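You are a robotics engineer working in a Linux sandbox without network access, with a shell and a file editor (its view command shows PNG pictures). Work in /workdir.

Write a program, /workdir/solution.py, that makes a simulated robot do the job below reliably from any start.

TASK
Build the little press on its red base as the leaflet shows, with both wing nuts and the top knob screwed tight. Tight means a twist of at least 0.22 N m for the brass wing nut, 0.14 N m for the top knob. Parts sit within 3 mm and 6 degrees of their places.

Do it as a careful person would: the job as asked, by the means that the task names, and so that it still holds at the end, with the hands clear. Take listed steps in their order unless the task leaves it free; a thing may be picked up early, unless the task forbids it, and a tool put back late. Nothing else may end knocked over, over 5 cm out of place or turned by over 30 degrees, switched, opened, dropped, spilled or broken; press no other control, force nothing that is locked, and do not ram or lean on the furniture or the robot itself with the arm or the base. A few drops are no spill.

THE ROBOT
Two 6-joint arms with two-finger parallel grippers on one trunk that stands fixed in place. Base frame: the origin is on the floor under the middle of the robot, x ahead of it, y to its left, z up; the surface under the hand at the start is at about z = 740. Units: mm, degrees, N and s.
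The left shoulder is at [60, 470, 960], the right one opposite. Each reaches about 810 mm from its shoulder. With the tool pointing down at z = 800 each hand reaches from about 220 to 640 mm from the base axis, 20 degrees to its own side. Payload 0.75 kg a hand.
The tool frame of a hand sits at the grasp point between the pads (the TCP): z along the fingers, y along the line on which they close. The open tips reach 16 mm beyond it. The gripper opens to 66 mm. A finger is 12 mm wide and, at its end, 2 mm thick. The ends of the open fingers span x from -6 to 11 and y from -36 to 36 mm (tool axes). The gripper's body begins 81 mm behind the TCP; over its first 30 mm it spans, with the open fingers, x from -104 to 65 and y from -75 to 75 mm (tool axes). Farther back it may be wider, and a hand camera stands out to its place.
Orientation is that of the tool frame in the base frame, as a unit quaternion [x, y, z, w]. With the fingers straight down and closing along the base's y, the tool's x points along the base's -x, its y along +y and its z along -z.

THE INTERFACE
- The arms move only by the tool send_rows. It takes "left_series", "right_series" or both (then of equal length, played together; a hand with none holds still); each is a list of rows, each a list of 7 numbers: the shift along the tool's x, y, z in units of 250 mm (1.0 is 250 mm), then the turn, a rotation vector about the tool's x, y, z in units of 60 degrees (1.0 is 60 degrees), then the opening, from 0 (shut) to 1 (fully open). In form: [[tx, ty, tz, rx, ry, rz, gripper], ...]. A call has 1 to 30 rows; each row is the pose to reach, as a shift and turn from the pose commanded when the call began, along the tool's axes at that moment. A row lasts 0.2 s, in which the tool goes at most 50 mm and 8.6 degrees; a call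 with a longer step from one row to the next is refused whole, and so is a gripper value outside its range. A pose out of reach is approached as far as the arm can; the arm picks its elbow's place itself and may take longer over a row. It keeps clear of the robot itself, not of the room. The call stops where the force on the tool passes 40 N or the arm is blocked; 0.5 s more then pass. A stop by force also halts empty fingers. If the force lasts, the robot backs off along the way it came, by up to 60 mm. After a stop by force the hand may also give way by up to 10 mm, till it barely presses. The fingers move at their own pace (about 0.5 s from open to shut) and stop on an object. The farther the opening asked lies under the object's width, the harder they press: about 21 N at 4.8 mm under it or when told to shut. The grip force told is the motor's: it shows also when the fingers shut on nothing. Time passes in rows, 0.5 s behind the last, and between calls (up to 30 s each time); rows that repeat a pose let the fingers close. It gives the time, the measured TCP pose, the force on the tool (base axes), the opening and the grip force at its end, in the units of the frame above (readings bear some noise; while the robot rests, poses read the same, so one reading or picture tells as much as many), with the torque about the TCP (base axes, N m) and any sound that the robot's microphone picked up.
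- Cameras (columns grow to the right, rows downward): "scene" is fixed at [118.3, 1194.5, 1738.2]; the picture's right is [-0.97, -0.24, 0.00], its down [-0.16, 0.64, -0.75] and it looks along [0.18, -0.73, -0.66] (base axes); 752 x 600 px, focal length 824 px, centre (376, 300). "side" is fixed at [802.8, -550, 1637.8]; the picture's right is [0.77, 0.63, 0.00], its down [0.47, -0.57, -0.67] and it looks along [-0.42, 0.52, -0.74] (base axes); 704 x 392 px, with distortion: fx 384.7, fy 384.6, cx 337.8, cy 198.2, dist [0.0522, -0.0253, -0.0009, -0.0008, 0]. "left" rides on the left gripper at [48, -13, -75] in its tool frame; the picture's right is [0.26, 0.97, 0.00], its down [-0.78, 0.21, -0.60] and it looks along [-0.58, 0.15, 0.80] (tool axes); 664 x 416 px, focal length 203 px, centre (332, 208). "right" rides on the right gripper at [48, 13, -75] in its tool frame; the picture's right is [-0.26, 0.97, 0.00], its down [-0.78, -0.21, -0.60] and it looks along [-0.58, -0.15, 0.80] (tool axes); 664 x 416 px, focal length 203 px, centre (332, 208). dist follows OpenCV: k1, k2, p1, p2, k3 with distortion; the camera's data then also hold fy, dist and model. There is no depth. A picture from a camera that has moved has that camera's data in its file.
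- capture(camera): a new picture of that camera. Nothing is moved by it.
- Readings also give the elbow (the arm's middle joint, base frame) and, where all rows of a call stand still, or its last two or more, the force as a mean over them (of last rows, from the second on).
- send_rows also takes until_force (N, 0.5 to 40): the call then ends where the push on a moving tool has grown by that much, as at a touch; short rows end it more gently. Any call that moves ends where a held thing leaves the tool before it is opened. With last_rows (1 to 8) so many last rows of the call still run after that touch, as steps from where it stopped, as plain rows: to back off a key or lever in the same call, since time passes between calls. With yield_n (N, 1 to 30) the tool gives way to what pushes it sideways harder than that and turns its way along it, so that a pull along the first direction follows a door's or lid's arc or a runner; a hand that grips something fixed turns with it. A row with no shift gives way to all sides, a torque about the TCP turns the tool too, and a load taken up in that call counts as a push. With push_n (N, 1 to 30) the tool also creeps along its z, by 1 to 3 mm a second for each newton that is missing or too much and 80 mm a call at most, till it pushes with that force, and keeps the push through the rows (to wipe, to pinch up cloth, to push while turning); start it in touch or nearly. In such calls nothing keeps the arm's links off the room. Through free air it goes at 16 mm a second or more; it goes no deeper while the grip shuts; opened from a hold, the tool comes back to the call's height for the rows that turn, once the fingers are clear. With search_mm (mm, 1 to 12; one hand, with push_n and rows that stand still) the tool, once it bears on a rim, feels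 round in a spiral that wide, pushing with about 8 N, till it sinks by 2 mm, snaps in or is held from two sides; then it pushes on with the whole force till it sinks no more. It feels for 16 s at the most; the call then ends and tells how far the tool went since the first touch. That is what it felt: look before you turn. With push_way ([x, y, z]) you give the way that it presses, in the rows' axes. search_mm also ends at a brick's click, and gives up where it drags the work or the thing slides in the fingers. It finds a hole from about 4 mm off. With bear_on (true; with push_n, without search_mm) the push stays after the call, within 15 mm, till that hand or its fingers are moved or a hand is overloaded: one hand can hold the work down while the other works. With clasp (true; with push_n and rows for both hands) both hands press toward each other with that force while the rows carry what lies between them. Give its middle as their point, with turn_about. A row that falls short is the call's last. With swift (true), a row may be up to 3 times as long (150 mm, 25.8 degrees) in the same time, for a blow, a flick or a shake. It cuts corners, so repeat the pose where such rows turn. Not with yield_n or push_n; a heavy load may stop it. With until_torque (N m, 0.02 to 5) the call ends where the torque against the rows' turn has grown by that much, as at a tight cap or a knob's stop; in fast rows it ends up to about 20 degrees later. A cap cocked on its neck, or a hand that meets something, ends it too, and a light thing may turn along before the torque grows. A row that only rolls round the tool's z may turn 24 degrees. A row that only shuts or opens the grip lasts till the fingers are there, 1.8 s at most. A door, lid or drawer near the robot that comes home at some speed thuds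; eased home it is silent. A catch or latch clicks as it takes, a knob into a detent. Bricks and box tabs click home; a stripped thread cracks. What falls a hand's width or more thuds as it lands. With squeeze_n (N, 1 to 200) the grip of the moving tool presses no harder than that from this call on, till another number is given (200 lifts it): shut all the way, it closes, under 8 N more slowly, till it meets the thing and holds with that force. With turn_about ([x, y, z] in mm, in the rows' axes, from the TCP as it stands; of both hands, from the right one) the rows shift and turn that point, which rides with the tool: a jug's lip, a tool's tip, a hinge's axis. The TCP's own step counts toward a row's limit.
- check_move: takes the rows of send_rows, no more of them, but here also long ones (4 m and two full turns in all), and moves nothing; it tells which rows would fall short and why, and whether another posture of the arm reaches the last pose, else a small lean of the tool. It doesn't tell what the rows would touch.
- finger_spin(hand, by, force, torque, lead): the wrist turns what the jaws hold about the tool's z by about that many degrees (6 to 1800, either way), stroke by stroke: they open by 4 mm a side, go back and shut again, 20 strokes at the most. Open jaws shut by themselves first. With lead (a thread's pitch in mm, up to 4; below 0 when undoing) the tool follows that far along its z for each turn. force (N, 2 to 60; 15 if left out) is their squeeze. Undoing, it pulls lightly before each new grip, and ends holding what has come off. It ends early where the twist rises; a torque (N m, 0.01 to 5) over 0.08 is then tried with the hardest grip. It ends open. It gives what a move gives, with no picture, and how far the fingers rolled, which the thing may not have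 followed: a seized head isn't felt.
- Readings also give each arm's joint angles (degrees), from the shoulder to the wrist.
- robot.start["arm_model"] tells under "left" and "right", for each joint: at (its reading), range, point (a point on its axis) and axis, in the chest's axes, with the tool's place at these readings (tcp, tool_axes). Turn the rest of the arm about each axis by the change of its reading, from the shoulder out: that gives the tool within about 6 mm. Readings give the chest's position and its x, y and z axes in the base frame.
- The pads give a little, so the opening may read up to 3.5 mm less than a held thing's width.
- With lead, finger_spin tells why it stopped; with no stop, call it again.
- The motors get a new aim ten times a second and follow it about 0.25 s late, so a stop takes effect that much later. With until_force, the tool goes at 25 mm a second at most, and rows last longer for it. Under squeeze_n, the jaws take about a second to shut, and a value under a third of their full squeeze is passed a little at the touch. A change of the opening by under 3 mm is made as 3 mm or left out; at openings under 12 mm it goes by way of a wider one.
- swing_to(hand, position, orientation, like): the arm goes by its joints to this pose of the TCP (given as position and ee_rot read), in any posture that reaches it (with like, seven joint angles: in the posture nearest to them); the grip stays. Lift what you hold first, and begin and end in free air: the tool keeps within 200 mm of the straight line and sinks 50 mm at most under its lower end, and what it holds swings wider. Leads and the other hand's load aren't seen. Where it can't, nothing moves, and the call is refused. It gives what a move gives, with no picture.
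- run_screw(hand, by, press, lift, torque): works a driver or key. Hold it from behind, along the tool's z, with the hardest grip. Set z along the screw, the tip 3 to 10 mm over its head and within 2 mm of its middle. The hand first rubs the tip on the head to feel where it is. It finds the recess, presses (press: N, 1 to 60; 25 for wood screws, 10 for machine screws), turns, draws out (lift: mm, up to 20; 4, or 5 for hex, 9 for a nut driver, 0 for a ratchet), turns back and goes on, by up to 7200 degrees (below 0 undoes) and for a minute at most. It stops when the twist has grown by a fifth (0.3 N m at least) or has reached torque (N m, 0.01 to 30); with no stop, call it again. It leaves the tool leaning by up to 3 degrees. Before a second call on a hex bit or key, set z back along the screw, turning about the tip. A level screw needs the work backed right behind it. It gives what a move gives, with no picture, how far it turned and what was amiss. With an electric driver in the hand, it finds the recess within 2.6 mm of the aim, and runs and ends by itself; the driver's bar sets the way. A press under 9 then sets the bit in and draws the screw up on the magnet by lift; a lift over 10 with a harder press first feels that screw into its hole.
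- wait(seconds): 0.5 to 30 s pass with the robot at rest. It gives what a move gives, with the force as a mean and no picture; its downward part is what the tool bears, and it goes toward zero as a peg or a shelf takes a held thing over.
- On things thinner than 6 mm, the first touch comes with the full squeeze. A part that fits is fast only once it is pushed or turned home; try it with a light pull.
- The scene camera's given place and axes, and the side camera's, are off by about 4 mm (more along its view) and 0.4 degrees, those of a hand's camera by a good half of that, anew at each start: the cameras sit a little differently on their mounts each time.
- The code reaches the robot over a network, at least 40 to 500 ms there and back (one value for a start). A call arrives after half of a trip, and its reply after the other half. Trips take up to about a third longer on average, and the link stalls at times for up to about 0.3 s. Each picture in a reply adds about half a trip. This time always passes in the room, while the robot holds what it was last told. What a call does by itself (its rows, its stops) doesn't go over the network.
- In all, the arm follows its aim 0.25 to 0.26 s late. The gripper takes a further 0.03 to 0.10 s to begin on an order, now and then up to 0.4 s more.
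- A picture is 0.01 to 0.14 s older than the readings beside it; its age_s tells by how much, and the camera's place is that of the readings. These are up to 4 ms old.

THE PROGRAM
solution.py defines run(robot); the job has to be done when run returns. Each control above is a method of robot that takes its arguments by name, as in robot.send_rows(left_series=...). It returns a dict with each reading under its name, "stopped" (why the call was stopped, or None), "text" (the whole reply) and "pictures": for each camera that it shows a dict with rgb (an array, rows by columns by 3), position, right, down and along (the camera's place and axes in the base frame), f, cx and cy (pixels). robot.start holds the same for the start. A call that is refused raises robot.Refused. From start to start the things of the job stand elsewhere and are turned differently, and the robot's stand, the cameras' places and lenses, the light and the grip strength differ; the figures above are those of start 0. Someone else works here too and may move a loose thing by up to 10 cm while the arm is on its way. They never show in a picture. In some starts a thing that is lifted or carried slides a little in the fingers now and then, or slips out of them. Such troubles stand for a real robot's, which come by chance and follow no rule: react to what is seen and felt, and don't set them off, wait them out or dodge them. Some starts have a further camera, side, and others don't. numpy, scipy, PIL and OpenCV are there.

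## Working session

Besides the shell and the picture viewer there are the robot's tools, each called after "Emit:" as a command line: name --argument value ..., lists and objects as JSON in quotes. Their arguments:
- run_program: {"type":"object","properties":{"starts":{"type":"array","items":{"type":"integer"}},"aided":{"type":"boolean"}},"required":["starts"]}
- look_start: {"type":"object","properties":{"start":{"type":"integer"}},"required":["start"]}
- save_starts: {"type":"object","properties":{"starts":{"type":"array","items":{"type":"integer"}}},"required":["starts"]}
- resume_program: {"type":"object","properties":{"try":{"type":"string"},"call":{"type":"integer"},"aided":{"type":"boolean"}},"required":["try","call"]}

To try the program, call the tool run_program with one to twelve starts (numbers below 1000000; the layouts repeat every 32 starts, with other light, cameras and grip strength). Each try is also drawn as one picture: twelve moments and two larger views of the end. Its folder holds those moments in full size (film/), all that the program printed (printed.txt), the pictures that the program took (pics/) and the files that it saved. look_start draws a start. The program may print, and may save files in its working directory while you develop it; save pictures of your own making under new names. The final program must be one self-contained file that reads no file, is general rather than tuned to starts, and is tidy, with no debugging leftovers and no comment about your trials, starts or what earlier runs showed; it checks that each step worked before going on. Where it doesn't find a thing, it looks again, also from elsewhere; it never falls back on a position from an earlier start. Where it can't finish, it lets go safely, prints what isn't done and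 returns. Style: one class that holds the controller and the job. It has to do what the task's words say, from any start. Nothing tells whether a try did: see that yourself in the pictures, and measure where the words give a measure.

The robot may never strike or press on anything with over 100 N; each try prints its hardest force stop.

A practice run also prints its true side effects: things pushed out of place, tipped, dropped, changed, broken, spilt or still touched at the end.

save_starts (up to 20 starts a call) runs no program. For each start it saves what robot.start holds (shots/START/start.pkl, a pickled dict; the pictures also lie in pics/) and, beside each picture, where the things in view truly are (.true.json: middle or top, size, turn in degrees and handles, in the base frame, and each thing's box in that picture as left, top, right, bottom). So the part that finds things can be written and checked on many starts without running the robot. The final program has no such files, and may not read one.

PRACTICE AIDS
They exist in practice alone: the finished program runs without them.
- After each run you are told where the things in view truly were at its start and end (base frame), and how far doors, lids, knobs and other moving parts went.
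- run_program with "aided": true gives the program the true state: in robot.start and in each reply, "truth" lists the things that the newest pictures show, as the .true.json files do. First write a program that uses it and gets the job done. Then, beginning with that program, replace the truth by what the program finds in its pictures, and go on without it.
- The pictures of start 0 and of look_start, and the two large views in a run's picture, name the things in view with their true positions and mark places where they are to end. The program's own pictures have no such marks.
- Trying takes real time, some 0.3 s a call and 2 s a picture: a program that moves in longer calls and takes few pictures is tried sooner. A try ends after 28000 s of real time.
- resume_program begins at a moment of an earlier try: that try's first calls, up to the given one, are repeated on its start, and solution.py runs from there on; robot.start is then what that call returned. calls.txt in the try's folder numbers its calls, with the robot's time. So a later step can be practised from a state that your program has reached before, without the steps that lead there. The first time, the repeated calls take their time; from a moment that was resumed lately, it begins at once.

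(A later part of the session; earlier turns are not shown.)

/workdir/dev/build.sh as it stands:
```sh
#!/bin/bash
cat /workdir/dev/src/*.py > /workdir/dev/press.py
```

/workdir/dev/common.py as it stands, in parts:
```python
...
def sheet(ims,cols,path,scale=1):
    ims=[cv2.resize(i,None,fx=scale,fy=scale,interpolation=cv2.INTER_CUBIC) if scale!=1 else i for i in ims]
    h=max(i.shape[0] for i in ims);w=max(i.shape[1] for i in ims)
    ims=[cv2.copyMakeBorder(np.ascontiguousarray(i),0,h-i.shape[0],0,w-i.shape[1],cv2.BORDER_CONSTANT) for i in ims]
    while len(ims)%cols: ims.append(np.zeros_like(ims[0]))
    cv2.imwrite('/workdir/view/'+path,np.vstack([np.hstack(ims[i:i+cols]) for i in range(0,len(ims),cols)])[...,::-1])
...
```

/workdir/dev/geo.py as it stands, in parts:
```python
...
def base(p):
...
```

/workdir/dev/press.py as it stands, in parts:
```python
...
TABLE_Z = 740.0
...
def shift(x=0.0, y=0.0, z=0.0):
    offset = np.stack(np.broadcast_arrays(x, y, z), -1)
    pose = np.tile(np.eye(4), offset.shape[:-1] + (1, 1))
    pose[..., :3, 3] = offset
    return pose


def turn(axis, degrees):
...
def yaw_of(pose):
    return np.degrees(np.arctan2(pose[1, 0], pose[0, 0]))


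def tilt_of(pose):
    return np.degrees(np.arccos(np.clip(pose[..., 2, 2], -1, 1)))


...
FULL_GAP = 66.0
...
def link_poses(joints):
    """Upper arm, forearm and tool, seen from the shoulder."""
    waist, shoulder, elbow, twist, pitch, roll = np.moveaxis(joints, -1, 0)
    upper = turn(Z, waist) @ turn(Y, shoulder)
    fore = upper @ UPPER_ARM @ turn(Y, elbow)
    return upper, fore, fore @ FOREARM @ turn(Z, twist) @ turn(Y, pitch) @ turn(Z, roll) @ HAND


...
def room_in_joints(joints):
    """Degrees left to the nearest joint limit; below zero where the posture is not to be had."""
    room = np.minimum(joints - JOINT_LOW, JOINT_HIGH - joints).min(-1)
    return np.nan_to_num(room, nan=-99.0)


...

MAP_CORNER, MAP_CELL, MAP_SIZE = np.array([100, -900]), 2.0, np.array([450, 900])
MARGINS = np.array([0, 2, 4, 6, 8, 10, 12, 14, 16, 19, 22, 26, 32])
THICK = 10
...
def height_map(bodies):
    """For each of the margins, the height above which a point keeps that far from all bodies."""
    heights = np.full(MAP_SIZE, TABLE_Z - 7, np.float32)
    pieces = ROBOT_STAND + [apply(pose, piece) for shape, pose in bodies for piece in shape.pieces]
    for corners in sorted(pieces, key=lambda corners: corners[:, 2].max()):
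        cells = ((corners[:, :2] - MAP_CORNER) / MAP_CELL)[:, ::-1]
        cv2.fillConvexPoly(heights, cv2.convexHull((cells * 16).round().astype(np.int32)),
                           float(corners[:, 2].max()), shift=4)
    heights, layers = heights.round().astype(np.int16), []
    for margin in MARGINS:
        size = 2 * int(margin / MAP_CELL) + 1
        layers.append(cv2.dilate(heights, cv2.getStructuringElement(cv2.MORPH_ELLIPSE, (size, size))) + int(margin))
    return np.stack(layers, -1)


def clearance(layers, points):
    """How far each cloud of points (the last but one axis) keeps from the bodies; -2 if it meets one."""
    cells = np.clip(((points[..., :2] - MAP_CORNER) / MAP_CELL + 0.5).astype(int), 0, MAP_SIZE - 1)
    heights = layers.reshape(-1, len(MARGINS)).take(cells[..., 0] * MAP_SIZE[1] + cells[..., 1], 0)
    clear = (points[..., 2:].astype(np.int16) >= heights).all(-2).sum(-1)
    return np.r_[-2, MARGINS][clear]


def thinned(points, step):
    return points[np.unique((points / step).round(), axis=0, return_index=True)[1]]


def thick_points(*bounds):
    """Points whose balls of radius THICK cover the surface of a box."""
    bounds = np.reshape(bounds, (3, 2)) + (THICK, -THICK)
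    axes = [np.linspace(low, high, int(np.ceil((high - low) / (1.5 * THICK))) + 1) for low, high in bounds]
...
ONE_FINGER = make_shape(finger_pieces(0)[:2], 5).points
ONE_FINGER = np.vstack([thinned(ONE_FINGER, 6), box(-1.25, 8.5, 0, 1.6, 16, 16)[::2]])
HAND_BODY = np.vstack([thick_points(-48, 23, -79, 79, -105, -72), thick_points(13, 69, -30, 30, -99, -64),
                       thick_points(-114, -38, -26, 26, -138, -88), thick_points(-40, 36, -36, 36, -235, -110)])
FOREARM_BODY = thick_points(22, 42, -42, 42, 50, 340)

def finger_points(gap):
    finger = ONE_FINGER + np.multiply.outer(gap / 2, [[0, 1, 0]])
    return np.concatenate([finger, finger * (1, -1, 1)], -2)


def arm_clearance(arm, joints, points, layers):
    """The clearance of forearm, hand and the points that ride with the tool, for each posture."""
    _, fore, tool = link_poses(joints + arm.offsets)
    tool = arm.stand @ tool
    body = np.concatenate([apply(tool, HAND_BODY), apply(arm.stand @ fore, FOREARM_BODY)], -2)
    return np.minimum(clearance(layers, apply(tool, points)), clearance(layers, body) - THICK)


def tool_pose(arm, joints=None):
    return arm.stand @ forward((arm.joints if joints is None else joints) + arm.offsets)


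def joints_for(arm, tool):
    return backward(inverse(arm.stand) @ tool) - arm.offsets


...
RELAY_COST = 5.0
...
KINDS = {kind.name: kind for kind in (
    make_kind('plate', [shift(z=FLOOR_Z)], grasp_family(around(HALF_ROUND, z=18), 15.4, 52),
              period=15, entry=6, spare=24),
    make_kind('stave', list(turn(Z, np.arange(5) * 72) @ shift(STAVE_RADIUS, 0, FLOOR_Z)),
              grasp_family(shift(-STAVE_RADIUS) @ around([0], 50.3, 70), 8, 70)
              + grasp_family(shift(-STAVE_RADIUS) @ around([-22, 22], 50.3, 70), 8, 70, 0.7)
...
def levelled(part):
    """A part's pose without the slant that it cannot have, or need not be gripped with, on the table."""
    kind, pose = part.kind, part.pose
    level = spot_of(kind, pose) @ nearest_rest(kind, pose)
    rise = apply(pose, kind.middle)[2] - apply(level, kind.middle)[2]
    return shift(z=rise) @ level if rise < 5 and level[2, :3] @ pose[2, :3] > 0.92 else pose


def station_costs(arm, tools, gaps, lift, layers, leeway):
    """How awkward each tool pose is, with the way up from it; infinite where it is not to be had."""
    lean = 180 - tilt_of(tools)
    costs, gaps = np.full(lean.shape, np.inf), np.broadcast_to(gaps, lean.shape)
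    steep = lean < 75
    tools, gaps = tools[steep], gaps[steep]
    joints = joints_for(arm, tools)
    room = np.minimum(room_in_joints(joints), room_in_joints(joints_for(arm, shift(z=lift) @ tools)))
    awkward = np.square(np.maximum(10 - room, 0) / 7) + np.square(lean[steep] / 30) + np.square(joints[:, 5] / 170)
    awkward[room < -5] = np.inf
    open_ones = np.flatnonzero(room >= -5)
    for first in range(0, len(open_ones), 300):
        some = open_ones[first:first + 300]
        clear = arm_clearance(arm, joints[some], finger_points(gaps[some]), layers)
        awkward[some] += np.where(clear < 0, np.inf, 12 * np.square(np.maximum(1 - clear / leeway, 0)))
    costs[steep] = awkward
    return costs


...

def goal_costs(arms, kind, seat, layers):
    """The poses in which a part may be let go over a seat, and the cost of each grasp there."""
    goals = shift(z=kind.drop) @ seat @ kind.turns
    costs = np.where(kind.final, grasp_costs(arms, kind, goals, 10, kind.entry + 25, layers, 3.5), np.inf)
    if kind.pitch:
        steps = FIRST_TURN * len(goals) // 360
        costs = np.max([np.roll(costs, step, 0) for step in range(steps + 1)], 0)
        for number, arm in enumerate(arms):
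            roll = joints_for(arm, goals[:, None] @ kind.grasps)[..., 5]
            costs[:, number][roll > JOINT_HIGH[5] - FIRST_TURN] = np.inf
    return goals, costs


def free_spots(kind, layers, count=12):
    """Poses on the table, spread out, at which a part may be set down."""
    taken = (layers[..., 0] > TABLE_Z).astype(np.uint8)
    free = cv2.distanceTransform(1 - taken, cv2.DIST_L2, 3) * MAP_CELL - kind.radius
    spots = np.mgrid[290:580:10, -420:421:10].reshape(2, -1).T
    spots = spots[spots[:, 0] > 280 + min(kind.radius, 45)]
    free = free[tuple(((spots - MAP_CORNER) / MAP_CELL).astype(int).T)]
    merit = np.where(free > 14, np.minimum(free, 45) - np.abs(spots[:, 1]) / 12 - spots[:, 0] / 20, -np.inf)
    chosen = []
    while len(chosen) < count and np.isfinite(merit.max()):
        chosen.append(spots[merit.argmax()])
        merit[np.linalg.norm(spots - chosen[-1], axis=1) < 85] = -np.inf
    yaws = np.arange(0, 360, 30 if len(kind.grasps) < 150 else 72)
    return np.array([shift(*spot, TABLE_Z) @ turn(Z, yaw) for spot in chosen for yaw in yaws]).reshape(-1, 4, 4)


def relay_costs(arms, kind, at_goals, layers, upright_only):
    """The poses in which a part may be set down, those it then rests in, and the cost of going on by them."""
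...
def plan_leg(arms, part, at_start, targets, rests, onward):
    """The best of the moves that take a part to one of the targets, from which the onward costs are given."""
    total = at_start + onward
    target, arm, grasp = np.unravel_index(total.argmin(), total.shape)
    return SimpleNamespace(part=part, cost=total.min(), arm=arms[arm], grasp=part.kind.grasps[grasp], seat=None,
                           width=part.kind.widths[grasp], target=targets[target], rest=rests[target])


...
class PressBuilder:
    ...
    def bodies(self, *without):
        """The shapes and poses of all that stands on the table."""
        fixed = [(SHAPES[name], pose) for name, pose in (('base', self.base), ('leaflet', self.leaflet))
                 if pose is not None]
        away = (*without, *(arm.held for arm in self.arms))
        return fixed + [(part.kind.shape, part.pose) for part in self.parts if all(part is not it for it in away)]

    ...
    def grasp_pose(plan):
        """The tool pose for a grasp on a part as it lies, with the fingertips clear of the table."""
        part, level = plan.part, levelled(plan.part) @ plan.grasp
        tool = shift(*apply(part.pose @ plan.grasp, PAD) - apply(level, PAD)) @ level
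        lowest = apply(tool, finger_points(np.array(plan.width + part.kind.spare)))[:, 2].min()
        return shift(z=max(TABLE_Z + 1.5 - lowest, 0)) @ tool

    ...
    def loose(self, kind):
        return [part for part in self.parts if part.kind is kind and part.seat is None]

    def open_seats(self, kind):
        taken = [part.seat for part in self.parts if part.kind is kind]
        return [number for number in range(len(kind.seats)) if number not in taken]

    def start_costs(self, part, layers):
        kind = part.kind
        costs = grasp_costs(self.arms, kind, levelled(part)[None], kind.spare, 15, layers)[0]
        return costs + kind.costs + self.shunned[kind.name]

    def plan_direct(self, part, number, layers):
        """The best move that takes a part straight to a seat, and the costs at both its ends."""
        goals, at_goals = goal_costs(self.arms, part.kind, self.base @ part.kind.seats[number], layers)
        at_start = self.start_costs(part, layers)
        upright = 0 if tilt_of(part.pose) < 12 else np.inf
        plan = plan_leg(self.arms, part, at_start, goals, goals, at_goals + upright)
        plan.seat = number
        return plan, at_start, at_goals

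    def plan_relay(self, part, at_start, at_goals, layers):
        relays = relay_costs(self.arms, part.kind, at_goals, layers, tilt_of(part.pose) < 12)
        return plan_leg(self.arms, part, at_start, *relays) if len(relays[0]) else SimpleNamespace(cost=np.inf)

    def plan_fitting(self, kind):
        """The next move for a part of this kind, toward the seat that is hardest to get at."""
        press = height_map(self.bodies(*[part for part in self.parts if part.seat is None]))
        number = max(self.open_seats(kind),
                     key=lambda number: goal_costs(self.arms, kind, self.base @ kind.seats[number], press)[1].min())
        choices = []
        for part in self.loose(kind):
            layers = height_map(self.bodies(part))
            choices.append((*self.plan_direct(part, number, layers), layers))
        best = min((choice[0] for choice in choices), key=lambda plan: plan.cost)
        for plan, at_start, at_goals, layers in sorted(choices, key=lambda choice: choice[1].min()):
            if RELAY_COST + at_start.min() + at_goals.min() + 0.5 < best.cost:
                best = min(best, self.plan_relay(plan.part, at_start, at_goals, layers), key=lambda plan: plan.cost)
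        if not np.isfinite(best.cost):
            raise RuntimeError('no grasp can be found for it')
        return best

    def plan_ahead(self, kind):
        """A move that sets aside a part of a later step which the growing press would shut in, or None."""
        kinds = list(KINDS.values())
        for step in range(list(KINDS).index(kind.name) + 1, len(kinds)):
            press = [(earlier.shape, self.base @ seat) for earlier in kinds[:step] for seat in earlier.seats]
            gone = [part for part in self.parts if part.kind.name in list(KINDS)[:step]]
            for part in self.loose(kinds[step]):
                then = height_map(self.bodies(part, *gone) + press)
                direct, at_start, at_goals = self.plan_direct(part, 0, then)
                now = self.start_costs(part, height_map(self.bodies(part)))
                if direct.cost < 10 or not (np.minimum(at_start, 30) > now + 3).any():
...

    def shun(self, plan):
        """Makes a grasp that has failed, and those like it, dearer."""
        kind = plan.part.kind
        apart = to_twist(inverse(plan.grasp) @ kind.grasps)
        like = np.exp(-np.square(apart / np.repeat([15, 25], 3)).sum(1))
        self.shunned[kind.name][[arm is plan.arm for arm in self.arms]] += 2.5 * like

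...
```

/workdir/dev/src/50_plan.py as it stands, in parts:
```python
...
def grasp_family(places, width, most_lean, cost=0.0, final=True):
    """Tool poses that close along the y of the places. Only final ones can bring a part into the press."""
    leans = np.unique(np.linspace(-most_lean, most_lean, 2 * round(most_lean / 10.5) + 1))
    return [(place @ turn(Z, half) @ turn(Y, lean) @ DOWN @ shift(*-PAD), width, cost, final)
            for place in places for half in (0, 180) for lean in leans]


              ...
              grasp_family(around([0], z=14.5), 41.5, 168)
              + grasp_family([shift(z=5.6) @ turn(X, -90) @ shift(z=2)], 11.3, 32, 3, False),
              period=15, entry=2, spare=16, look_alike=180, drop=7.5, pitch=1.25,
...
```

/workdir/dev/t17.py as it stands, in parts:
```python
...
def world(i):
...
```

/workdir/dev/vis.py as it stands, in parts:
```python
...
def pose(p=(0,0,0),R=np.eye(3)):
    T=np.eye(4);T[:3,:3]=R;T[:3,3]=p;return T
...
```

```bash
cd /workdir/dev; python3 - <<'E'
p='/workdir/dev/src/40_room.py'; s=open(p).read()
old=s[s.index("    heights, layers = heights.round()"):s.index('def thinned')]
new='''    heights, layers = heights.round().astype(np.int16), []
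    for step in range(MARGINS[-1] // MAP_CELL + 1):
        if step * MAP_CELL in MARGINS:
            layers.append(heights.ravel() + step * MAP_CELL)
        element = cv2.MORPH_RECT if step % 5 in (1, 3) else cv2.MORPH_CROSS
        heights = cv2.dilate(heights, cv2.getStructuringElement(element, (3, 3)))
    return np.array(layers)


def clearance(layers, poses, points):
    """How far the points keep from the bodies, in each of the poses; -2 if they meet one."""
    rows = (shift(*MAP_CELL / 2 - MAP_CORNER) @ poses)[:, :3] / [[MAP_CELL], [MAP_CELL], [1]]
    places = rows.reshape(-1, 4).astype(np.float32) @ np.insert(points, 3, 1, 1).T.astype(np.float32)
    x, y, z = places.astype(np.int32).reshape(len(poses), 3, -1).transpose(1, 0, 2)
    cells = x * MAP_SIZE[1] + y
    near = z < layers[-1].take(cells, mode='clip')
    clear = np.full(cells.shape, len(MARGINS), np.int8)
    clear[near] = (z[near] >= layers.take(cells[near], 1, mode='clip')).sum(0, dtype=np.int8)
    return np.r_[-2, MARGINS][clear.min(1)]


'''
s=s.replace(old,new)
s=s.replace("MAP_CORNER, MAP_CELL, MAP_SIZE = np.array([100, -900]), 2.0, np.array([450, 900])","MAP_CORNER, MAP_CELL, MAP_SIZE = np.array([100, -900]), 2, (450, 900)")
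s=s.replace("14, 16, 19, 22, 26, 32]","14, 16, 18, 22, 26, 32]")
old=s[s.index("def finger_points"):s.index('def tool_pose')]
new='''def finger_points(gap):
    finger = ONE_FINGER + (0, gap / 2, 0)
    return np.vstack([finger, finger * (1, -1, 1)])


def arm_clearance(arm, joints, points, layers):
    """The clearance of forearm, hand and the points that ride with the tool, for each posture."""
    _, fore, tool = arm.stand @ np.array(link_poses(joints + arm.offsets))
    body = np.minimum(clearance(layers, tool, HAND_BODY), clearance(layers, fore, FOREARM_BODY))
    return np.minimum(clearance(layers, tool, points), body - THICK)


'''
s=s.replace(old,new); open(p,'w').write(s)
p='/workdir/dev/src/50_plan.py'; s=open(p).read()
old=s[s.index("def station_costs"):s.index('def goal_costs')]
new='''def station_costs(arm, tools, gap, lift, layers, leeway):
    """How awkward each tool pose is, with the way up from it; infinite where it is not to be had."""
    lean, points = 180 - tilt_of(tools), finger_points(gap)
    costs = np.full(lean.shape, np.inf)
    steep = lean < 75
    joints = joints_for(arm, tools[steep])
    room = np.minimum(room_in_joints(joints), room_in_joints(joints_for(arm, shift(z=lift) @ tools[steep])))
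    awkward = np.square(np.maximum(10 - room, 0) / 7) + np.square(lean[steep] / 30) + np.square(joints[:, 5] / 170)
    awkward[room < -5] = np.inf
    within = np.flatnonzero(room >= -5)
    for first in range(0, len(within), 300):
        some = within[first:first + 300]
        clear = arm_clearance(arm, joints[some], points, layers)
        awkward[some] += np.where(clear < 0, np.inf, 12 * np.square(np.maximum(1 - clear / leeway, 0)))
    costs[steep] = awkward
    return costs


def grasp_costs(arms, kind, poses, spare, lift, layers, leeway=8):
    """The cost of each grasp on a part at each of the poses: poses by arms by grasps."""
    costs = np.zeros((len(poses), len(arms), len(kind.grasps)))
    for width in np.unique(kind.widths):
        tools, gap = poses[:, None] @ kind.grasps[kind.widths == width], min(width + spare, FULL_GAP)
        for number, arm in enumerate(arms):
            costs[:, number, kind.widths == width] = station_costs(arm, tools, gap, lift, layers, leeway)
    return costs


'''
s=s.replace(old,new)
s=s.replace("taken = (layers[..., 0] > TABLE_Z).astype(np.uint8)","taken = (layers[0] > TABLE_Z).astype(np.uint8).reshape(MAP_SIZE)")
s=s.replace("def free_spots(kind, layers, count=12):","def free_spots(kind, layers, count=9):")
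open(p,'w').write(s)
p='/workdir/dev/src/65_hands.py'; s=open(p).read()
s=s.replace("finger_points(np.array(plan.width + part.kind.spare))","finger_points(plan.width + part.kind.spare)"); open(p,'w').write(s)
p='/workdir/dev/src/70_job.py'; s=open(p).read()
old=s[s.index("    def plan_direct"):s.index('    def shun')]
new='''    def plan_direct(self, part, number, layers):
        """The best move that takes a part straight to a seat."""
        goals, at_goals = goal_costs(self.arms, part.kind, self.base @ part.kind.seats[number], layers)
        upright = 0 if tilt_of(part.pose) < 12 else np.inf
        plan = plan_leg(self.arms, part, self.start_costs(part, layers), goals, goals, at_goals + upright)
        plan.seat = number
        return plan

    def plan_relay(self, parts, number, press):
        """The best move that sets one of the parts down where it can be taken on to a seat of this press."""
        kind = parts[0].kind
        _, at_goals = goal_costs(self.arms, kind, self.base @ kind.seats[number], height_map(press))
        layers = height_map(self.bodies(*parts[:len(parts) == 1]) + press)
        relays = relay_costs(self.arms, kind, at_goals, layers, all(tilt_of(part.pose) < 12 for part in parts))
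        return cheapest(plan_leg(self.arms, part, self.start_costs(part, height_map(self.bodies(part))), *relays)
                        for part in parts)

    def plan_fitting(self, kind):
        """The next move for a part of this kind, toward the seat that is hardest to get at."""
        press = self.bodies(*[part for part in self.parts if part.seat is None])
        layers = height_map(press)
        at_seats = {number: goal_costs(self.arms, kind, self.base @ kind.seats[number], layers)[1].min()
                    for number in self.open_seats(kind)}
        number = max(at_seats, key=at_seats.get)
        best = cheapest(self.plan_direct(part, number, height_map(self.bodies(part))) for part in self.loose(kind))
        if best.cost > at_seats[number] + RELAY_COST + 1:
            best = cheapest([best, self.plan_relay(self.loose(kind), number, press)])
        if not np.isfinite(best.cost):
            raise RuntimeError('no grasp can be found for it')
        return best

    def plan_ahead(self, kind):
        """A move that sets aside a part of a later step which the growing press would shut in, or None."""
        kinds = list(KINDS.values())
        for step in range(list(KINDS).index(kind.name) + 1, len(kinds)):
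            press = [(earlier.shape, self.base @ seat) for earlier in kinds[:step] for seat in earlier.seats]
            gone = [part for part in self.parts if part.kind.name in list(KINDS)[:step]]
            for part in self.loose(kinds[step]):
                then = self.start_costs(part, height_map(self.bodies(part, *gone) + press)).min()
                if then > 8 and then > self.start_costs(part, height_map(self.bodies(part))).min() + 4:
                    plan = self.plan_relay([part], 0, press + self.bodies(*self.parts))
                    if plan.cost < 40:
                        return plan
        return None

'''
s=s.replace(old,new); open(p,'w').write(s)
p='/workdir/dev/src/50_plan.py'; s=open(p).read()
s=s.rstrip('\n')+'''


def cheapest(plans):
    return min(plans, key=lambda plan: plan.cost)


'''
open(p,'w').write(s)
E
./build.sh; python3 -c "
from press import *
print(len(ONE_FINGER),len(HAND_BODY),len(FOREARM_BODY),{k:len(v.grasps) for k,v in KINDS.items()})"; python3 -m cProfile -s tottime t17.py 3 | head -16 | cut -c1-700
```

```text
126 342 114 {'plate': 132, 'stave': 140, 'hoop': 324, 'beam': 161, 'nut': 80, 'wheel': 264, 'knob': 180}
3 [454. -52.] 10s nut~* r 32.6(32,32); plate l 4.7(31,31); stave l 2.9(30,30); stave~ l 6.0(0,0); stave r 1.0(10,10); stave l 1.5(20,20); stave~ l 11.4(30,30); stave r 0.1(0,0); stave~ l 16.8(50,50); stave r 0.8(0,0); hoop r 12.0(0,0); beam r 0.6(10,10); nut~ r 7.3(27,28); nut l 0.4(10,10)Dl4; nut~ r 7.3(16,38); nut r 0.1(0,0)Dr0; wheel r 0.1(0,0); knob r 0.3(10,10)Dr4
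         2384557 function calls (2368194 primitive calls) in 11.784 seconds

   Ordered by: internal time

   ncalls  tottime  percall  cumtime  percall filename:lineno(function)
     2766    1.340    0.000    2.925    0.001 press.py:547(clearance)
     2771    1.080    0.000    1.080    0.000 {dilate}
      163    0.826    0.005    3.772    0.023 press.py:530(height_map)
     5532    0.740    0.000    0.740    0.000 {method 'take' of 'numpy.ndarray' objects}
    55684    0.676    0.000    0.676    0.000 {built-in method numpy.array}
     1746    0.453    0.000    1.029    0.001 press.py:116(backward)
    89034    0.443    0.000    0.443    0.000 {method 'reduce' of 'numpy.ufunc' objects}
       10    0.321    0.032    0.503    0.050 press.py:185(make_shape)
    13320    0.318    0.000    0.644    0.000 press.py:32(turn)
        7    0.310    0.044    0.417    0.060 press.py:680(make_kind)
```

```bash
cd /workdir/dev; sed -i 's/layers = height_map(self.bodies(\*parts\[:len(parts) == 1\]) + press)/layers = height_map(self.bodies() + press)/' src/70_job.py; ./build.sh; (python3 t17.py 0 1 2 3 4 5 6 7 8 9 > a.txt 2>&1 & python3 t17.py 10 11 12 13 14 15 16 17 18 19 > b.txt 2>&1; wait); cat a.txt b.txt
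```

```text
0 [403.  59.] 6s plate l 0.0(0,0); stave l 1.3(0,0); stave l 0.3(0,0); stave l 0.2(0,0); stave l 0.4(10,10); stave l 0.1(0,0); hoop r 12.1(0,0); beam r 1.5(21,21); nut~ r 12.7(15,15); nut~ r 7.2(27,28); nut r 0.1(0,0)Dr0; nut~* r 19.5(32,32); nut~ l 7.5(27,28); nut l 0.1(0,0)Dl0; wheel r 1.7(20,20); knob r 2.5(31,31)Dl0
1 [406. -46.] 6s plate r 3.1(31,31); stave r 3.1(30,30); stave l 2.5(30,30); stave l 1.1(10,10); stave r 5.2(30,30); stave l 0.2(0,0); hoop r 6.1(10,10); beam r 0.3(0,0); nut~ r 7.4(16,38); nut l 0.2(0,0)Dl0; nut~ r 7.0(27,28); nut r 0.1(0,0)Dr0; wheel r 0.2(0,0); knob r 0.1(0,0)Dr0
2 [457.  -4.] 8s plate l 0.9(10,10); stave l 2.7(30,30); stave l 3.9(30,30); stave~ l 8.1(0,0); stave l 3.1(30,30); stave~ l 8.0(20,20); stave l 0.2(0,0); stave~* r 11.7(32,32); stave r 0.3(0,0); hoop r 12.0(0,0); beam r 2.4(32,32); nut~ r 7.1(37,18); nut r 0.0(0,0)Dr0; nut~ l 7.2(27,28); nut l 0.0(0,0)Dl0; wheel r 0.7(10,10); knob r 1.3(21,21)Dr12
3 [454. -52.] 8s nut~* r 32.6(32,32); plate l 4.7(31,31); stave l 2.9(30,30); stave~ l 6.0(0,0); stave r 1.0(10,10); stave l 1.5(20,20); stave~ l 11.4(30,30); stave r 0.1(0,0); stave~ l 16.8(50,50); stave r 0.8(0,0); hoop r 12.0(0,0); beam r 0.6(10,10); nut~ r 7.3(27,28); nut l 0.4(10,10)Dl4; nut~ r 7.3(16,38); nut r 0.1(0,0)Dr0; wheel r 0.1(0,0); knob r 0.3(10,10)Dr4
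4 [457.  47.] 7s plate l 1.5(10,10); stave l 1.1(20,20); stave l 3.0(30,30); stave l 0.3(0,0); stave l 0.8(0,0); stave l 0.2(0,0); hoop r 12.7(10,10); beam r 2.5(32,32); nut~ r 7.2(27,28); nut r 0.3(10,10)Dr2; nut~ l 24.0(46,46); nut~ l 7.0(27,28); nut l 0.1(0,0)Dl0; wheel r 2.8(30,30); knob l 2.2(21,21)Dl6
5 [457. -49.] 6s plate l 3.5(31,31); stave l 2.9(30,30); stave r 1.0(20,20); stave l 1.1(20,20); stave l 4.0(10,10); stave r 5.2(30,30); hoop r 12.0(0,0); beam r 1.4(21,21); nut~ l 7.3(27,28); nut l 0.3(10,10)Dl4; nut~* l 20.9(21,21); nut~ l 6.9(27,28); nut r 0.2(0,0)Dr0; wheel r 0.2(0,0); knob r 0.3(11,11)Dr6
6 [445.  44.] 6s plate l 0.2(0,0); stave l 3.1(30,30); stave l 0.6(10,10); stave l 0.2(0,0); stave l 0.9(0,0); stave l 1.8(20,20); hoop r 12.4(10,10); beam r 2.7(32,32); nut~ r 8.0(16,38); nut r 0.3(10,10)Dr0; nut~ l 11.6(6,49); nut l 0.1(0,0)Dl0; wheel r 4.8(40,40); knob r 2.6(31,31)Dl4
7 [457.  -1.] 7s wheel~ r 13.8(40,40); plate~ l 9.0(31,31); plate l 0.7(10,10); stave l 2.3(30,30); stave l 3.7(30,30); stave l 3.1(30,30); stave r 0.2(0,0); stave l 2.5(10,10); hoop r 12.1(0,0); beam r 1.1(21,21); nut~ l 7.0(27,28); nut r 0.2(0,0)Dr0; nut~ r 11.9(4,60); nut l 0.1(0,0)Dl0; wheel r 0.9(10,10); knob r 2.3(31,31)Dl14
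8 [397. -43.] 6s plate l 0.6(10,10); stave l 3.1(30,30); stave r 1.3(20,20); stave l 0.9(10,10); stave~ l 7.9(30,30); stave r 0.4(10,10); stave~ l 7.6(30,30); stave l 0.2(0,0); hoop r 12.0(0,0); beam r 0.1(0,0); nut~ r 7.4(16,38); nut l 0.2(0,0)Dl0; nut~ r 7.1(27,28); nut r 0.0(0,0)Dr0; wheel r 0.0(0,0); knob l 4.2(21,21)Dr0
9 [406. -46.] 6s plate l 1.2(21,21); stave l 3.0(30,30); stave l 2.6(30,30); stave l 0.9(10,10); stave~ l 5.9(0,0); stave r 0.7(10,10); stave~ l 9.5(40,40); stave r 0.4(0,0); hoop r 6.1(10,10); beam r 0.1(0,0); nut~ r 7.3(16,38); nut l 0.2(0,0)Dl0; nut~ r 9.3(6,49); nut r 0.1(0,0)Dr0; wheel r 0.0(0,0); knob r 0.1(0,0)Dr0
10 [409. -67.] 7s plate l 4.8(31,31); stave r 0.7(10,10); stave r 3.0(30,30); stave r 0.3(0,0); stave~ l 5.8(0,0); stave r 0.6(10,10); stave~ l 5.2(0,0); stave r 0.0(0,0); hoop r 12.0(0,0); beam r 0.2(0,0); nut~ r 7.4(27,28); nut l 0.5(10,10)Dl0; nut~ r 9.2(16,38); nut r 2.1(21,21)Dr0; wheel r 0.0(0,0); knob r 0.0(0,0)Dr0
11 [ 403. -145.] 8s plate r 0.2(10,10); stave r 0.9(10,10); stave~ l 5.5(0,0); stave r 0.4(10,10); stave l 3.8(30,30); stave~ l 5.4(0,0); stave r 0.1(0,0); stave~* l 11.0(21,21); stave r 0.5(10,10); hoop r 12.0(0,0); beam r 0.2(0,0); nut~ r 13.8(15,15); nut~ l 7.1(37,18); nut r 0.1(0,0)Dr0; nut~ r 14.3(25,25); nut~ l 7.1(37,18); nut r 0.1(0,0)Dr0; wheel r 0.0(0,0); knob r 0.0(0,0)Dr0
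12 [448. 104.] 6s plate l 0.0(0,0); stave l 0.1(0,0); stave l 1.0(0,0); stave l 0.3(0,0); stave l 1.4(0,0); stave~ l 7.7(20,20); stave l 0.3(10,10); hoop r 14.6(32,32); beam r 5.8(42,42); nut~ r 9.2(16,38); nut l 0.9(10,10)Dl6; nut FAIL [array([611.,  47.])]
13 [400.  -1.] 6s plate l 0.2(10,10); stave l 0.6(10,10); stave l 0.2(0,0); stave l 1.0(10,10); stave l 5.2(30,30); stave l 5.3(30,30); hoop r 12.0(0,0); beam r 0.3(10,10); nut~ l 15.8(6,49); nut l 0.1(0,0)Dl0; nut~ l 19.6(36,36); nut~ l 8.9(27,28); nut r 1.7(21,21)Dr0; wheel r 0.2(0,0); knob r 1.3(21,21)Dl6
14 [514.   2.] 6s plate l 3.4(21,21); stave* l 9.4(42,42); stave l 3.2(30,30); stave l 7.2(40,40); stave l 2.3(10,10); stave~* l 12.3(21,21); stave l 1.0(20,20); hoop r 12.9(10,10); beam~* r 16.4(32,32); beam r 3.2(31,31); nut~ r 7.4(27,28); nut r 0.5(10,10)Dr6; nut~ l 7.4(37,18); nut l 0.3(10,10)Dl4; wheel r 3.1(30,30); knob l 2.5(32,32)Dl24
15 [ 415. -151.] 8s plate r 0.0(0,0); stave r 0.1(0,0); stave r 0.8(10,10); stave r 3.3(30,30); stave~ l 5.4(0,0); stave r 0.0(0,0); stave~ l 11.7(40,40); stave r 0.6(10,10); hoop r 12.0(0,0); beam r 0.4(0,0); nut~ r 12.5(4,4); nut~ r 7.0(27,28); nut r 0.1(0,0)Dr0; nut~* r 19.8(11,11); nut~ l 7.3(27,28); nut r 0.4(10,10)Dr0; wheel r 0.0(0,0); knob r 0.0(0,0)Dr0
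16 [502.  50.] 5s plate l 1.1(21,21); stave l 2.6(30,30); stave l 2.9(30,30); stave l 3.1(30,30); stave l 0.3(0,0); stave l 0.5(10,10); hoop r 13.7(21,21); beam~* r 15.8(52,52); beam l 1.3(21,21); nut~ r 7.8(27,28); nut r 1.0(21,21)Dr12; nut FAIL [array([631., -29.])]
17 [406.  62.] 7s nut~ r 18.7(4,4); plate l 1.5(21,21); stave l 1.2(0,0); stave l 0.2(0,0); stave l 0.3(0,0); stave l 0.6(10,10); stave l 0.4(0,0); hoop r 12.2(0,0); beam r 2.2(21,21); nut~ r 7.4(16,38); nut r 0.3(0,0)Dr0; nut~ l 10.5(4,60); nut l 0.4(10,10)Dl0; wheel r 1.7(20,20); knob r 2.9(31,31)Dl0
18 [451.  -1.] 5s plate l 0.5(10,10); stave l 2.6(30,30); stave l 3.6(30,30); stave l 3.1(30,30); stave l 2.3(30,30); stave~* l 11.7(32,32); stave l 0.3(0,0); hoop r 12.0(0,0); beam r 1.1(21,21); nut~ r 7.2(37,18); nut r 0.1(0,0)Dr0; nut~ l 7.0(16,38); nut l 0.0(0,0)Dl0; wheel r 0.9(10,10); knob r 2.4(32,32)Dl12
19 [412.  47.] 6s plate l 0.0(0,0); stave l 3.2(30,30); stave l 0.7(10,10); stave l 0.2(0,0); stave l 0.8(10,10); stave l 0.0(0,0); hoop r 12.1(0,0); beam l 2.5(21,21); nut~* r 15.6(11,11); nut~ r 7.2(27,28); nut r 0.1(0,0)Dr0; nut~* l 18.5(32,32); nut~ l 7.2(27,28); nut l 0.1(0,0)Dl0; wheel r 1.7(20,20); knob l 1.8(21,21)Dl0
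```

```bash
cd /workdir/dev; python3 - <<'E'
p='/workdir/dev/src/50_plan.py'; s=open(p).read()
s=s.replace("""              + grasp_family([shift(z=5.6) @ turn(X, -90) @ shift(z=2)], 11.3, 32, 3, False),""",
"""              + grasp_family([shift(0, 2, 5.6) @ turn(X, -90)], 11.3, 32, 3, False)
              + grasp_family(shift([-5, 5], 0, 10.5) @ turn(X, -90) @ turn(Z, [-52, 52]), 34, 63, 2, False),""")
open(p,'w').write(s)
E
./build.sh; (python3 t17.py 0 1 2 3 4 5 6 7 8 9 > a.txt 2>&1 & python3 t17.py 10 11 12 13 14 15 16 17 18 19 > b.txt 2>&1; wait); cat a.txt b.txt | python3 -c "
import sys
for l in sys.stdin: print(l[:16],[x for x in l.strip().split('; ') if 'nut' in x])"
```

```text
0 [403.  59.] 9s ['nut~ r 12.7(15,15)', 'nut~ r 7.2(27,28)', 'nut r 0.1(0,0)Dr0', 'nut~* r 19.5(32,32)', 'nut~ l 7.5(27,28)', 'nut l 0.1(0,0)Dl0']
1 [406. -46.] 7s ['nut~ r 7.4(16,38)', 'nut l 0.2(0,0)Dl0', 'nut~ r 7.0(27,28)', 'nut r 0.1(0,0)Dr0']
2 [457.  -4.] 8s ['nut~ r 7.1(37,18)', 'nut r 0.0(0,0)Dr0', 'nut~ l 7.2(27,28)', 'nut l 0.0(0,0)Dl0']
3 [454. -52.] 10 ['3 [454. -52.] 10s nut~ r 22.6(21,21)', 'nut~ l 7.1(27,28)', 'nut l 0.3(10,10)Dl4', 'nut~ r 7.3(16,38)', 'nut r 0.1(0,0)Dr0']
4 [457.  47.] 8s ['nut~ r 7.2(27,28)', 'nut r 0.3(10,10)Dr2', 'nut~ l 24.0(46,46)', 'nut~ l 7.0(27,28)', 'nut l 0.1(0,0)Dl0']
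5 [457. -49.] 8s ['nut~ l 7.3(27,28)', 'nut l 0.3(10,10)Dl4', 'nut~* l 20.9(21,21)', 'nut~ l 6.9(27,28)', 'nut r 0.2(0,0)Dr0']
6 [445.  44.] 5s ['nut~ r 8.0(16,38)', 'nut r 0.3(10,10)Dr0', 'nut~ l 11.6(6,49)', 'nut l 0.1(0,0)Dl0']
7 [457.  -1.] 8s ['nut~ l 7.0(27,28)', 'nut r 0.2(0,0)Dr0', 'nut~ r 11.9(4,60)', 'nut l 0.1(0,0)Dl0']
8 [397. -43.] 8s ['nut~ r 7.4(16,38)', 'nut l 0.2(0,0)Dl0', 'nut~ r 7.1(27,28)', 'nut r 0.0(0,0)Dr0']
9 [406. -46.] 6s ['nut~ r 7.3(16,38)', 'nut l 0.2(0,0)Dl0', 'nut~ r 9.3(6,49)', 'nut r 0.1(0,0)Dr0']
10 [409. -67.] 8 ['nut~ r 7.4(27,28)', 'nut l 0.5(10,10)Dl0', 'nut~ r 9.2(16,38)', 'nut r 2.1(21,21)Dr0']
11 [ 403. -145.] ['nut~ r 13.8(15,15)', 'nut~ l 7.1(37,18)', 'nut r 0.1(0,0)Dr0', 'nut~ r 14.3(25,25)', 'nut~ l 7.1(37,18)', 'nut r 0.1(0,0)Dr0']
12 [448. 104.] 8 ['nut~ r 9.2(16,38)', 'nut l 0.9(10,10)Dl6', 'nut FAIL [array([611.,  47.])]']
13 [400.  -1.] 8 ['nut~ l 14.4(10,10)', 'nut~ l 6.9(27,28)', 'nut l 0.1(0,0)Dl0', 'nut~ l 19.6(36,36)', 'nut~ l 8.9(27,28)', 'nut r 1.7(21,21)Dr0']
14 [514.   2.] 7 ['nut~ r 7.4(27,28)', 'nut r 0.5(10,10)Dr6', 'nut~ l 7.4(37,18)', 'nut l 0.3(10,10)Dl4']
15 [ 415. -151.] ['nut~ r 12.5(4,4)', 'nut~ r 7.0(27,28)', 'nut r 0.1(0,0)Dr0', 'nut~* r 19.8(11,11)', 'nut~ l 7.3(27,28)', 'nut r 0.4(10,10)Dr0']
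16 [502.  50.] 7 ['16 [502.  50.] 7s nut~ r 33.1(42,31)', 'nut r 1.2(21,21)Dr12', 'nut~ r 6.9(27,28)', 'nut l 0.1(0,0)Dl0']
17 [406.  62.] 7 ['nut~ r 10.2(4,60)', 'nut r 0.4(0,0)Dr0', 'nut~ r 15.5(10,10)', 'nut~ r 7.6(27,28)', 'nut l 0.3(10,10)Dl0']
18 [451.  -1.] 6 ['nut~ r 7.2(37,18)', 'nut r 0.1(0,0)Dr0', 'nut~ l 7.0(16,38)', 'nut l 0.0(0,0)Dl0']
19 [412.  47.] 8 ['nut~ r 14.4(0,0)', 'nut~ r 7.2(27,28)', 'nut r 0.0(0,0)Dr0', 'nut~* l 18.5(32,32)', 'nut~ l 7.2(27,28)', 'nut l 0.1(0,0)Dl0']
```

```bash
cd /workdir/dev; cat > t35.py <<'E'
from t17 import *
ims=[]
for i,xy in ((12,(611,47)),(16,(631,-29)),(3,(560,-22)),(4,None),(13,None),(5,None)):
    d=world(i); nuts=d.loose(KINDS['nut']); p=max(nuts,key=lambda p:p.pose[0,3]); k=p.kind
    layers=height_map(d.bodies(p)); full=height_map(d.bodies())[0].reshape(MAP_SIZE)
    im=cv2.applyColorMap(np.clip((full-733)*2,0,255).astype(np.uint8),cv2.COLORMAP_TURBO)[::-1,::-1][100:420,220:680]; im=np.ascontiguousarray(im); cv2.putText(im,str(i),(5,20),0,.7,(255,255,255),2); ims.append(im[...,::-1])
    print(i,'nut',p.pose[:3,3].round(),yaw_of(p.pose).round(),'base',d.base[:2,3],'leaflet',d.leaflet[:2,3].round())
    rows=[]
    for arm in d.arms:
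        T=levelled(p)@k.grasps; j=joints_for(arm,T); room=room_in_joints(j); ok=(room>-9)&(180-tilt_of(T)<80)
        for g in np.flatnonzero(ok):
            _,fore,tool=arm.stand@np.array(link_poses(j[g][None]))
            rows.append((arm.side[0],int(k.widths[g]),round(180-tilt_of(T[g])),round(room[g]),j[g].round().astype(int).tolist(),'fing',int(clearance(layers,tool,finger_points(k.widths[g]+16))[0]),'body',int(clearance(layers,tool,HAND_BODY)[0]-10),'fore',int(clearance(layers,fore,FOREARM_BODY)[0]-10)))
    for r in rows[:14]: print('  ',*r)
sheet(ims,3,'a.png')
E
python3 t35.py
```

```text
12 nut [611.  47. 748.] 27.0 base [448. 104.] leaflet [680. 213.]
   l 41 78 -6 [-29, 72, 60, -124, 42, 141] fing -2 body -12 fore -12
   l 41 68 -2 [-29, 68, 60, -108, 33, 125] fing -2 body -12 fore -10
   l 41 57 0 [-30, 66, 55, -79, 27, 97] fing -2 body -2 fore -4
   l 41 46 -2 [-32, 68, 46, -45, 32, 63] fing -2 body -6 fore -2
   l 41 36 -7 [-33, 73, 32, -24, 46, -137] fing -2 body -6 fore 6
   l 41 46 -1 [-31, 67, 48, -47, 31, -114] fing -2 body -2 fore -4
   l 41 57 -1 [-30, 67, 57, -81, 27, -81] fing -2 body -12 fore -4
   l 41 67 -3 [-29, 69, 60, -109, 33, -53] fing -2 body -12 fore -12
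   l 41 78 -7 [-28, 73, 59, -125, 43, -38] fing -2 body -12 fore -12
   l 34 63 -7 [-43, 63, 68, 127, 20, -137] fing 2 body -12 fore 12
   l 34 52 0 [-42, 62, 62, 71, 14, -81] fing 4 body -12 fore 8
   l 34 42 2 [-41, 64, 51, 25, 26, -35] fing 6 body -12 fore 4
   l 34 32 -7 [-41, 73, 29, 11, 48, -21] fing 6 body -12 fore 12
   l 34 31 -4 [-41, 70, 35, 12, 45, 158] fing 6 body -12 fore 12
16 nut [631. -29. 748.] -75.0 base [502.  50.] leaflet [741.  53.]
   r 41 37 -5 [43, 71, 36, -26, 42, -137] fing 4 body -12 fore -6
   r 41 48 0 [44, 66, 51, -51, 28, -112] fing -2 body -12 fore 22
   r 41 58 0 [46, 66, 58, -88, 26, -75] fing -2 body -12 fore 22
   r 41 69 -3 [47, 69, 61, -116, 33, -48] fing -2 body -12 fore 12
   r 41 69 -2 [46, 68, 61, -115, 32, 131] fing -2 body -12 fore 16
   r 41 58 0 [45, 66, 57, -86, 26, 102] fing -2 body -12 fore 22
   r 41 48 -1 [44, 67, 49, -49, 29, 65] fing 2 body -12 fore 16
   r 41 38 -7 [43, 73, 32, -24, 44, 41] fing 6 body -12 fore -10
   r 34 42 -1 [35, 67, 46, 26, 29, 143] fing 8 body 0 fore 22
   r 34 52 1 [34, 65, 57, 65, 17, 104] fing 8 body -12 fore 22
   r 34 63 0 [33, 66, 63, 119, 20, 50] fing 8 body -12 fore 22
   r 34 63 1 [33, 65, 62, 117, 20, -127] fing 8 body -6 fore 22
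   r 34 52 1 [34, 65, 56, 61, 17, -72] fing 8 body -2 fore 22
   r 34 42 -2 [35, 68, 43, 24, 31, -35] fing 8 body 0 fore 22
3 nut [560. -22. 748.] -97.0 base [454. -52.] leaflet [ 724. -153.]
   l 41 37 -6 [-53, 72, 33, 34, 52, 118] fing -2 body -12 fore 8
   l 41 48 -3 [-55, 69, 46, 54, 43, 98] fing -2 body -12 fore 22
   l 41 58 -3 [-57, 69, 52, 76, 42, 77] fing -2 body -12 fore 22
   l 41 69 -6 [-58, 72, 53, 94, 47, 61] fing -2 body -12 fore 12
   l 41 69 -6 [-58, 72, 53, 93, 47, -118] fing -2 body -12 fore 12
   l 41 58 -3 [-57, 69, 51, 75, 42, -101] fing -2 body -12 fore 22
   l 41 48 -3 [-55, 69, 44, 53, 44, -80] fing -2 body -8 fore 22
   l 41 38 -8 [-53, 74, 29, 33, 54, -60] fing -2 body -6 fore 4
   l 34 42 4 [-45, 62, 56, 1, 20, -1] fing -2 body -12 fore -4
   l 34 32 -3 [-45, 69, 37, 0, 42, -1] fing -2 body -12 fore -6
   l 34 42 -9 [-45, 61, 58, 1, 18, 179] fing -2 body -12 fore 2
   r 41 37 -3 [53, 69, 40, -39, 57, -103] fing -2 body -12 fore 16
   r 41 48 -2 [55, 68, 47, -55, 53, -88] fing -2 body -12 fore 22
   r 41 58 -4 [57, 70, 50, -71, 54, -74] fing -2 body -12 fore 22
4 nut [572.  77. 748.] -2.0 base [457.  47.] leaflet [709.  52.]
   l 41 68 -7 [-22, 73, 48, -80, 62, 115] fing 6 body -12 fore -10
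   l 41 57 -4 [-24, 70, 48, -67, 58, 104] fing 4 body 4 fore 12
   l 41 46 -3 [-26, 69, 44, -52, 57, 92] fing 4 body 22 fore 22
   l 41 36 -4 [-29, 70, 37, -37, 61, 78] fing 4 body 22 fore 22
   l 41 36 -3 [-28, 69, 38, -37, 60, -101] fing 2 body 22 fore 22
   l 41 46 -3 [-26, 69, 45, -52, 57, -87] fing 2 body 2 fore 22
   l 41 57 -4 [-24, 70, 48, -67, 58, -75] fing 2 body -12 fore 8
   l 41 67 -8 [-22, 74, 48, -80, 62, -65] fing 4 body -12 fore -12
   l 11 32 5 [-44, 61, 54, 30, 45, -60] fing 8 body 12 fore 2
   l 11 21 -1 [-42, 67, 37, 16, 60, -46] fing 10 body 22 fore 16
   l 11 21 1 [-42, 65, 41, 16, 58, 133] fing 8 body 16 fore 16
   l 11 32 6 [-45, 60, 56, 31, 44, 118] fing 4 body 6 fore 2
   l 34 52 3 [-33, 53, 81, -107, 17, 121] fing -2 body 2 fore 4
   l 34 42 4 [-34, 54, 74, -47, 18, 61] fing -2 body 2 fore 2
13 nut [530.  38. 748.] -7.0 base [400.  -1.] leaflet [633.  85.]
   l 41 68 -6 [-27, 72, 52, -81, 61, 117] fing -2 body -12 fore -12
   l 41 57 -2 [-29, 68, 52, -68, 57, 107] fing 2 body -12 fore 0
   l 41 46 0 [-31, 66, 49, -53, 56, 94] fing 8 body -12 fore 22
   l 41 36 -1 [-34, 67, 42, -38, 59, 80] fing 8 body -12 fore 22
   l 41 25 -6 [-37, 72, 28, -24, 68, 67] fing 8 body -12 fore 22
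   l 41 25 -5 [-36, 71, 32, -24, 66, -112] fing 8 body -12 fore 22
   l 41 36 -1 [-33, 67, 44, -38, 58, -99] fing 8 body -12 fore 22
   l 41 46 -1 [-31, 67, 50, -54, 55, -85] fing 8 body -12 fore 16
   l 41 57 -3 [-29, 69, 52, -68, 57, -72] fing 4 body -12 fore -4
   l 41 67 -6 [-27, 72, 52, -81, 62, -62] fing -2 body -12 fore -12
   l 11 32 7 [-50, 59, 57, 31, 44, -62] fing 10 body 4 fore 4
   l 11 21 1 [-47, 65, 42, 16, 58, -47] fing 10 body 12 fore 16
   l 11 21 3 [-48, 63, 46, 17, 56, 132] fing 10 body -4 fore 16
   l 11 32 8 [-50, 58, 59, 32, 43, 117] fing 10 body -8 fore 0
5 nut [567.  47. 748.] 115.0 base [457. -49.] leaflet [718. -82.]
   l 11 21 -2 [-36, 68, 37, -12, 58, -146] fing 10 body -8 fore 22
   l 11 32 6 [-34, 60, 55, -25, 39, -133] fing 10 body -12 fore 22
   l 11 32 5 [-35, 61, 53, -24, 40, 45] fing 10 body -12 fore 22
   l 11 21 -4 [-36, 70, 31, -12, 61, 33] fing 10 body -12 fore 22
   l 34 21 -1 [-42, 67, 38, 12, 57, 146] fing 2 body -8 fore 8
   l 34 31 6 [-44, 60, 56, 25, 39, 133] fing 2 body -12 fore -4
   l 34 42 8 [-46, 58, 66, 50, 28, 108] fing 2 body -12 fore 22
   l 34 52 8 [-47, 58, 73, 86, 27, 72] fing 0 body -12 fore 0
   l 34 63 6 [-48, 60, 77, 112, 34, 46] fing 0 body -12 fore -8
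   l 34 63 7 [-48, 59, 76, 111, 33, -133] fing 0 body -12 fore -12
   l 34 52 9 [-47, 57, 72, 84, 26, -105] fing 0 body -12 fore 6
   l 34 42 8 [-45, 58, 65, 48, 29, -69] fing 0 body -12 fore 16
   l 34 32 5 [-44, 61, 53, 24, 41, -45] fing 0 body -8 fore -6
   l 34 21 -4 [-42, 70, 32, 12, 60, -33] fing 2 body 0 fore 8
```

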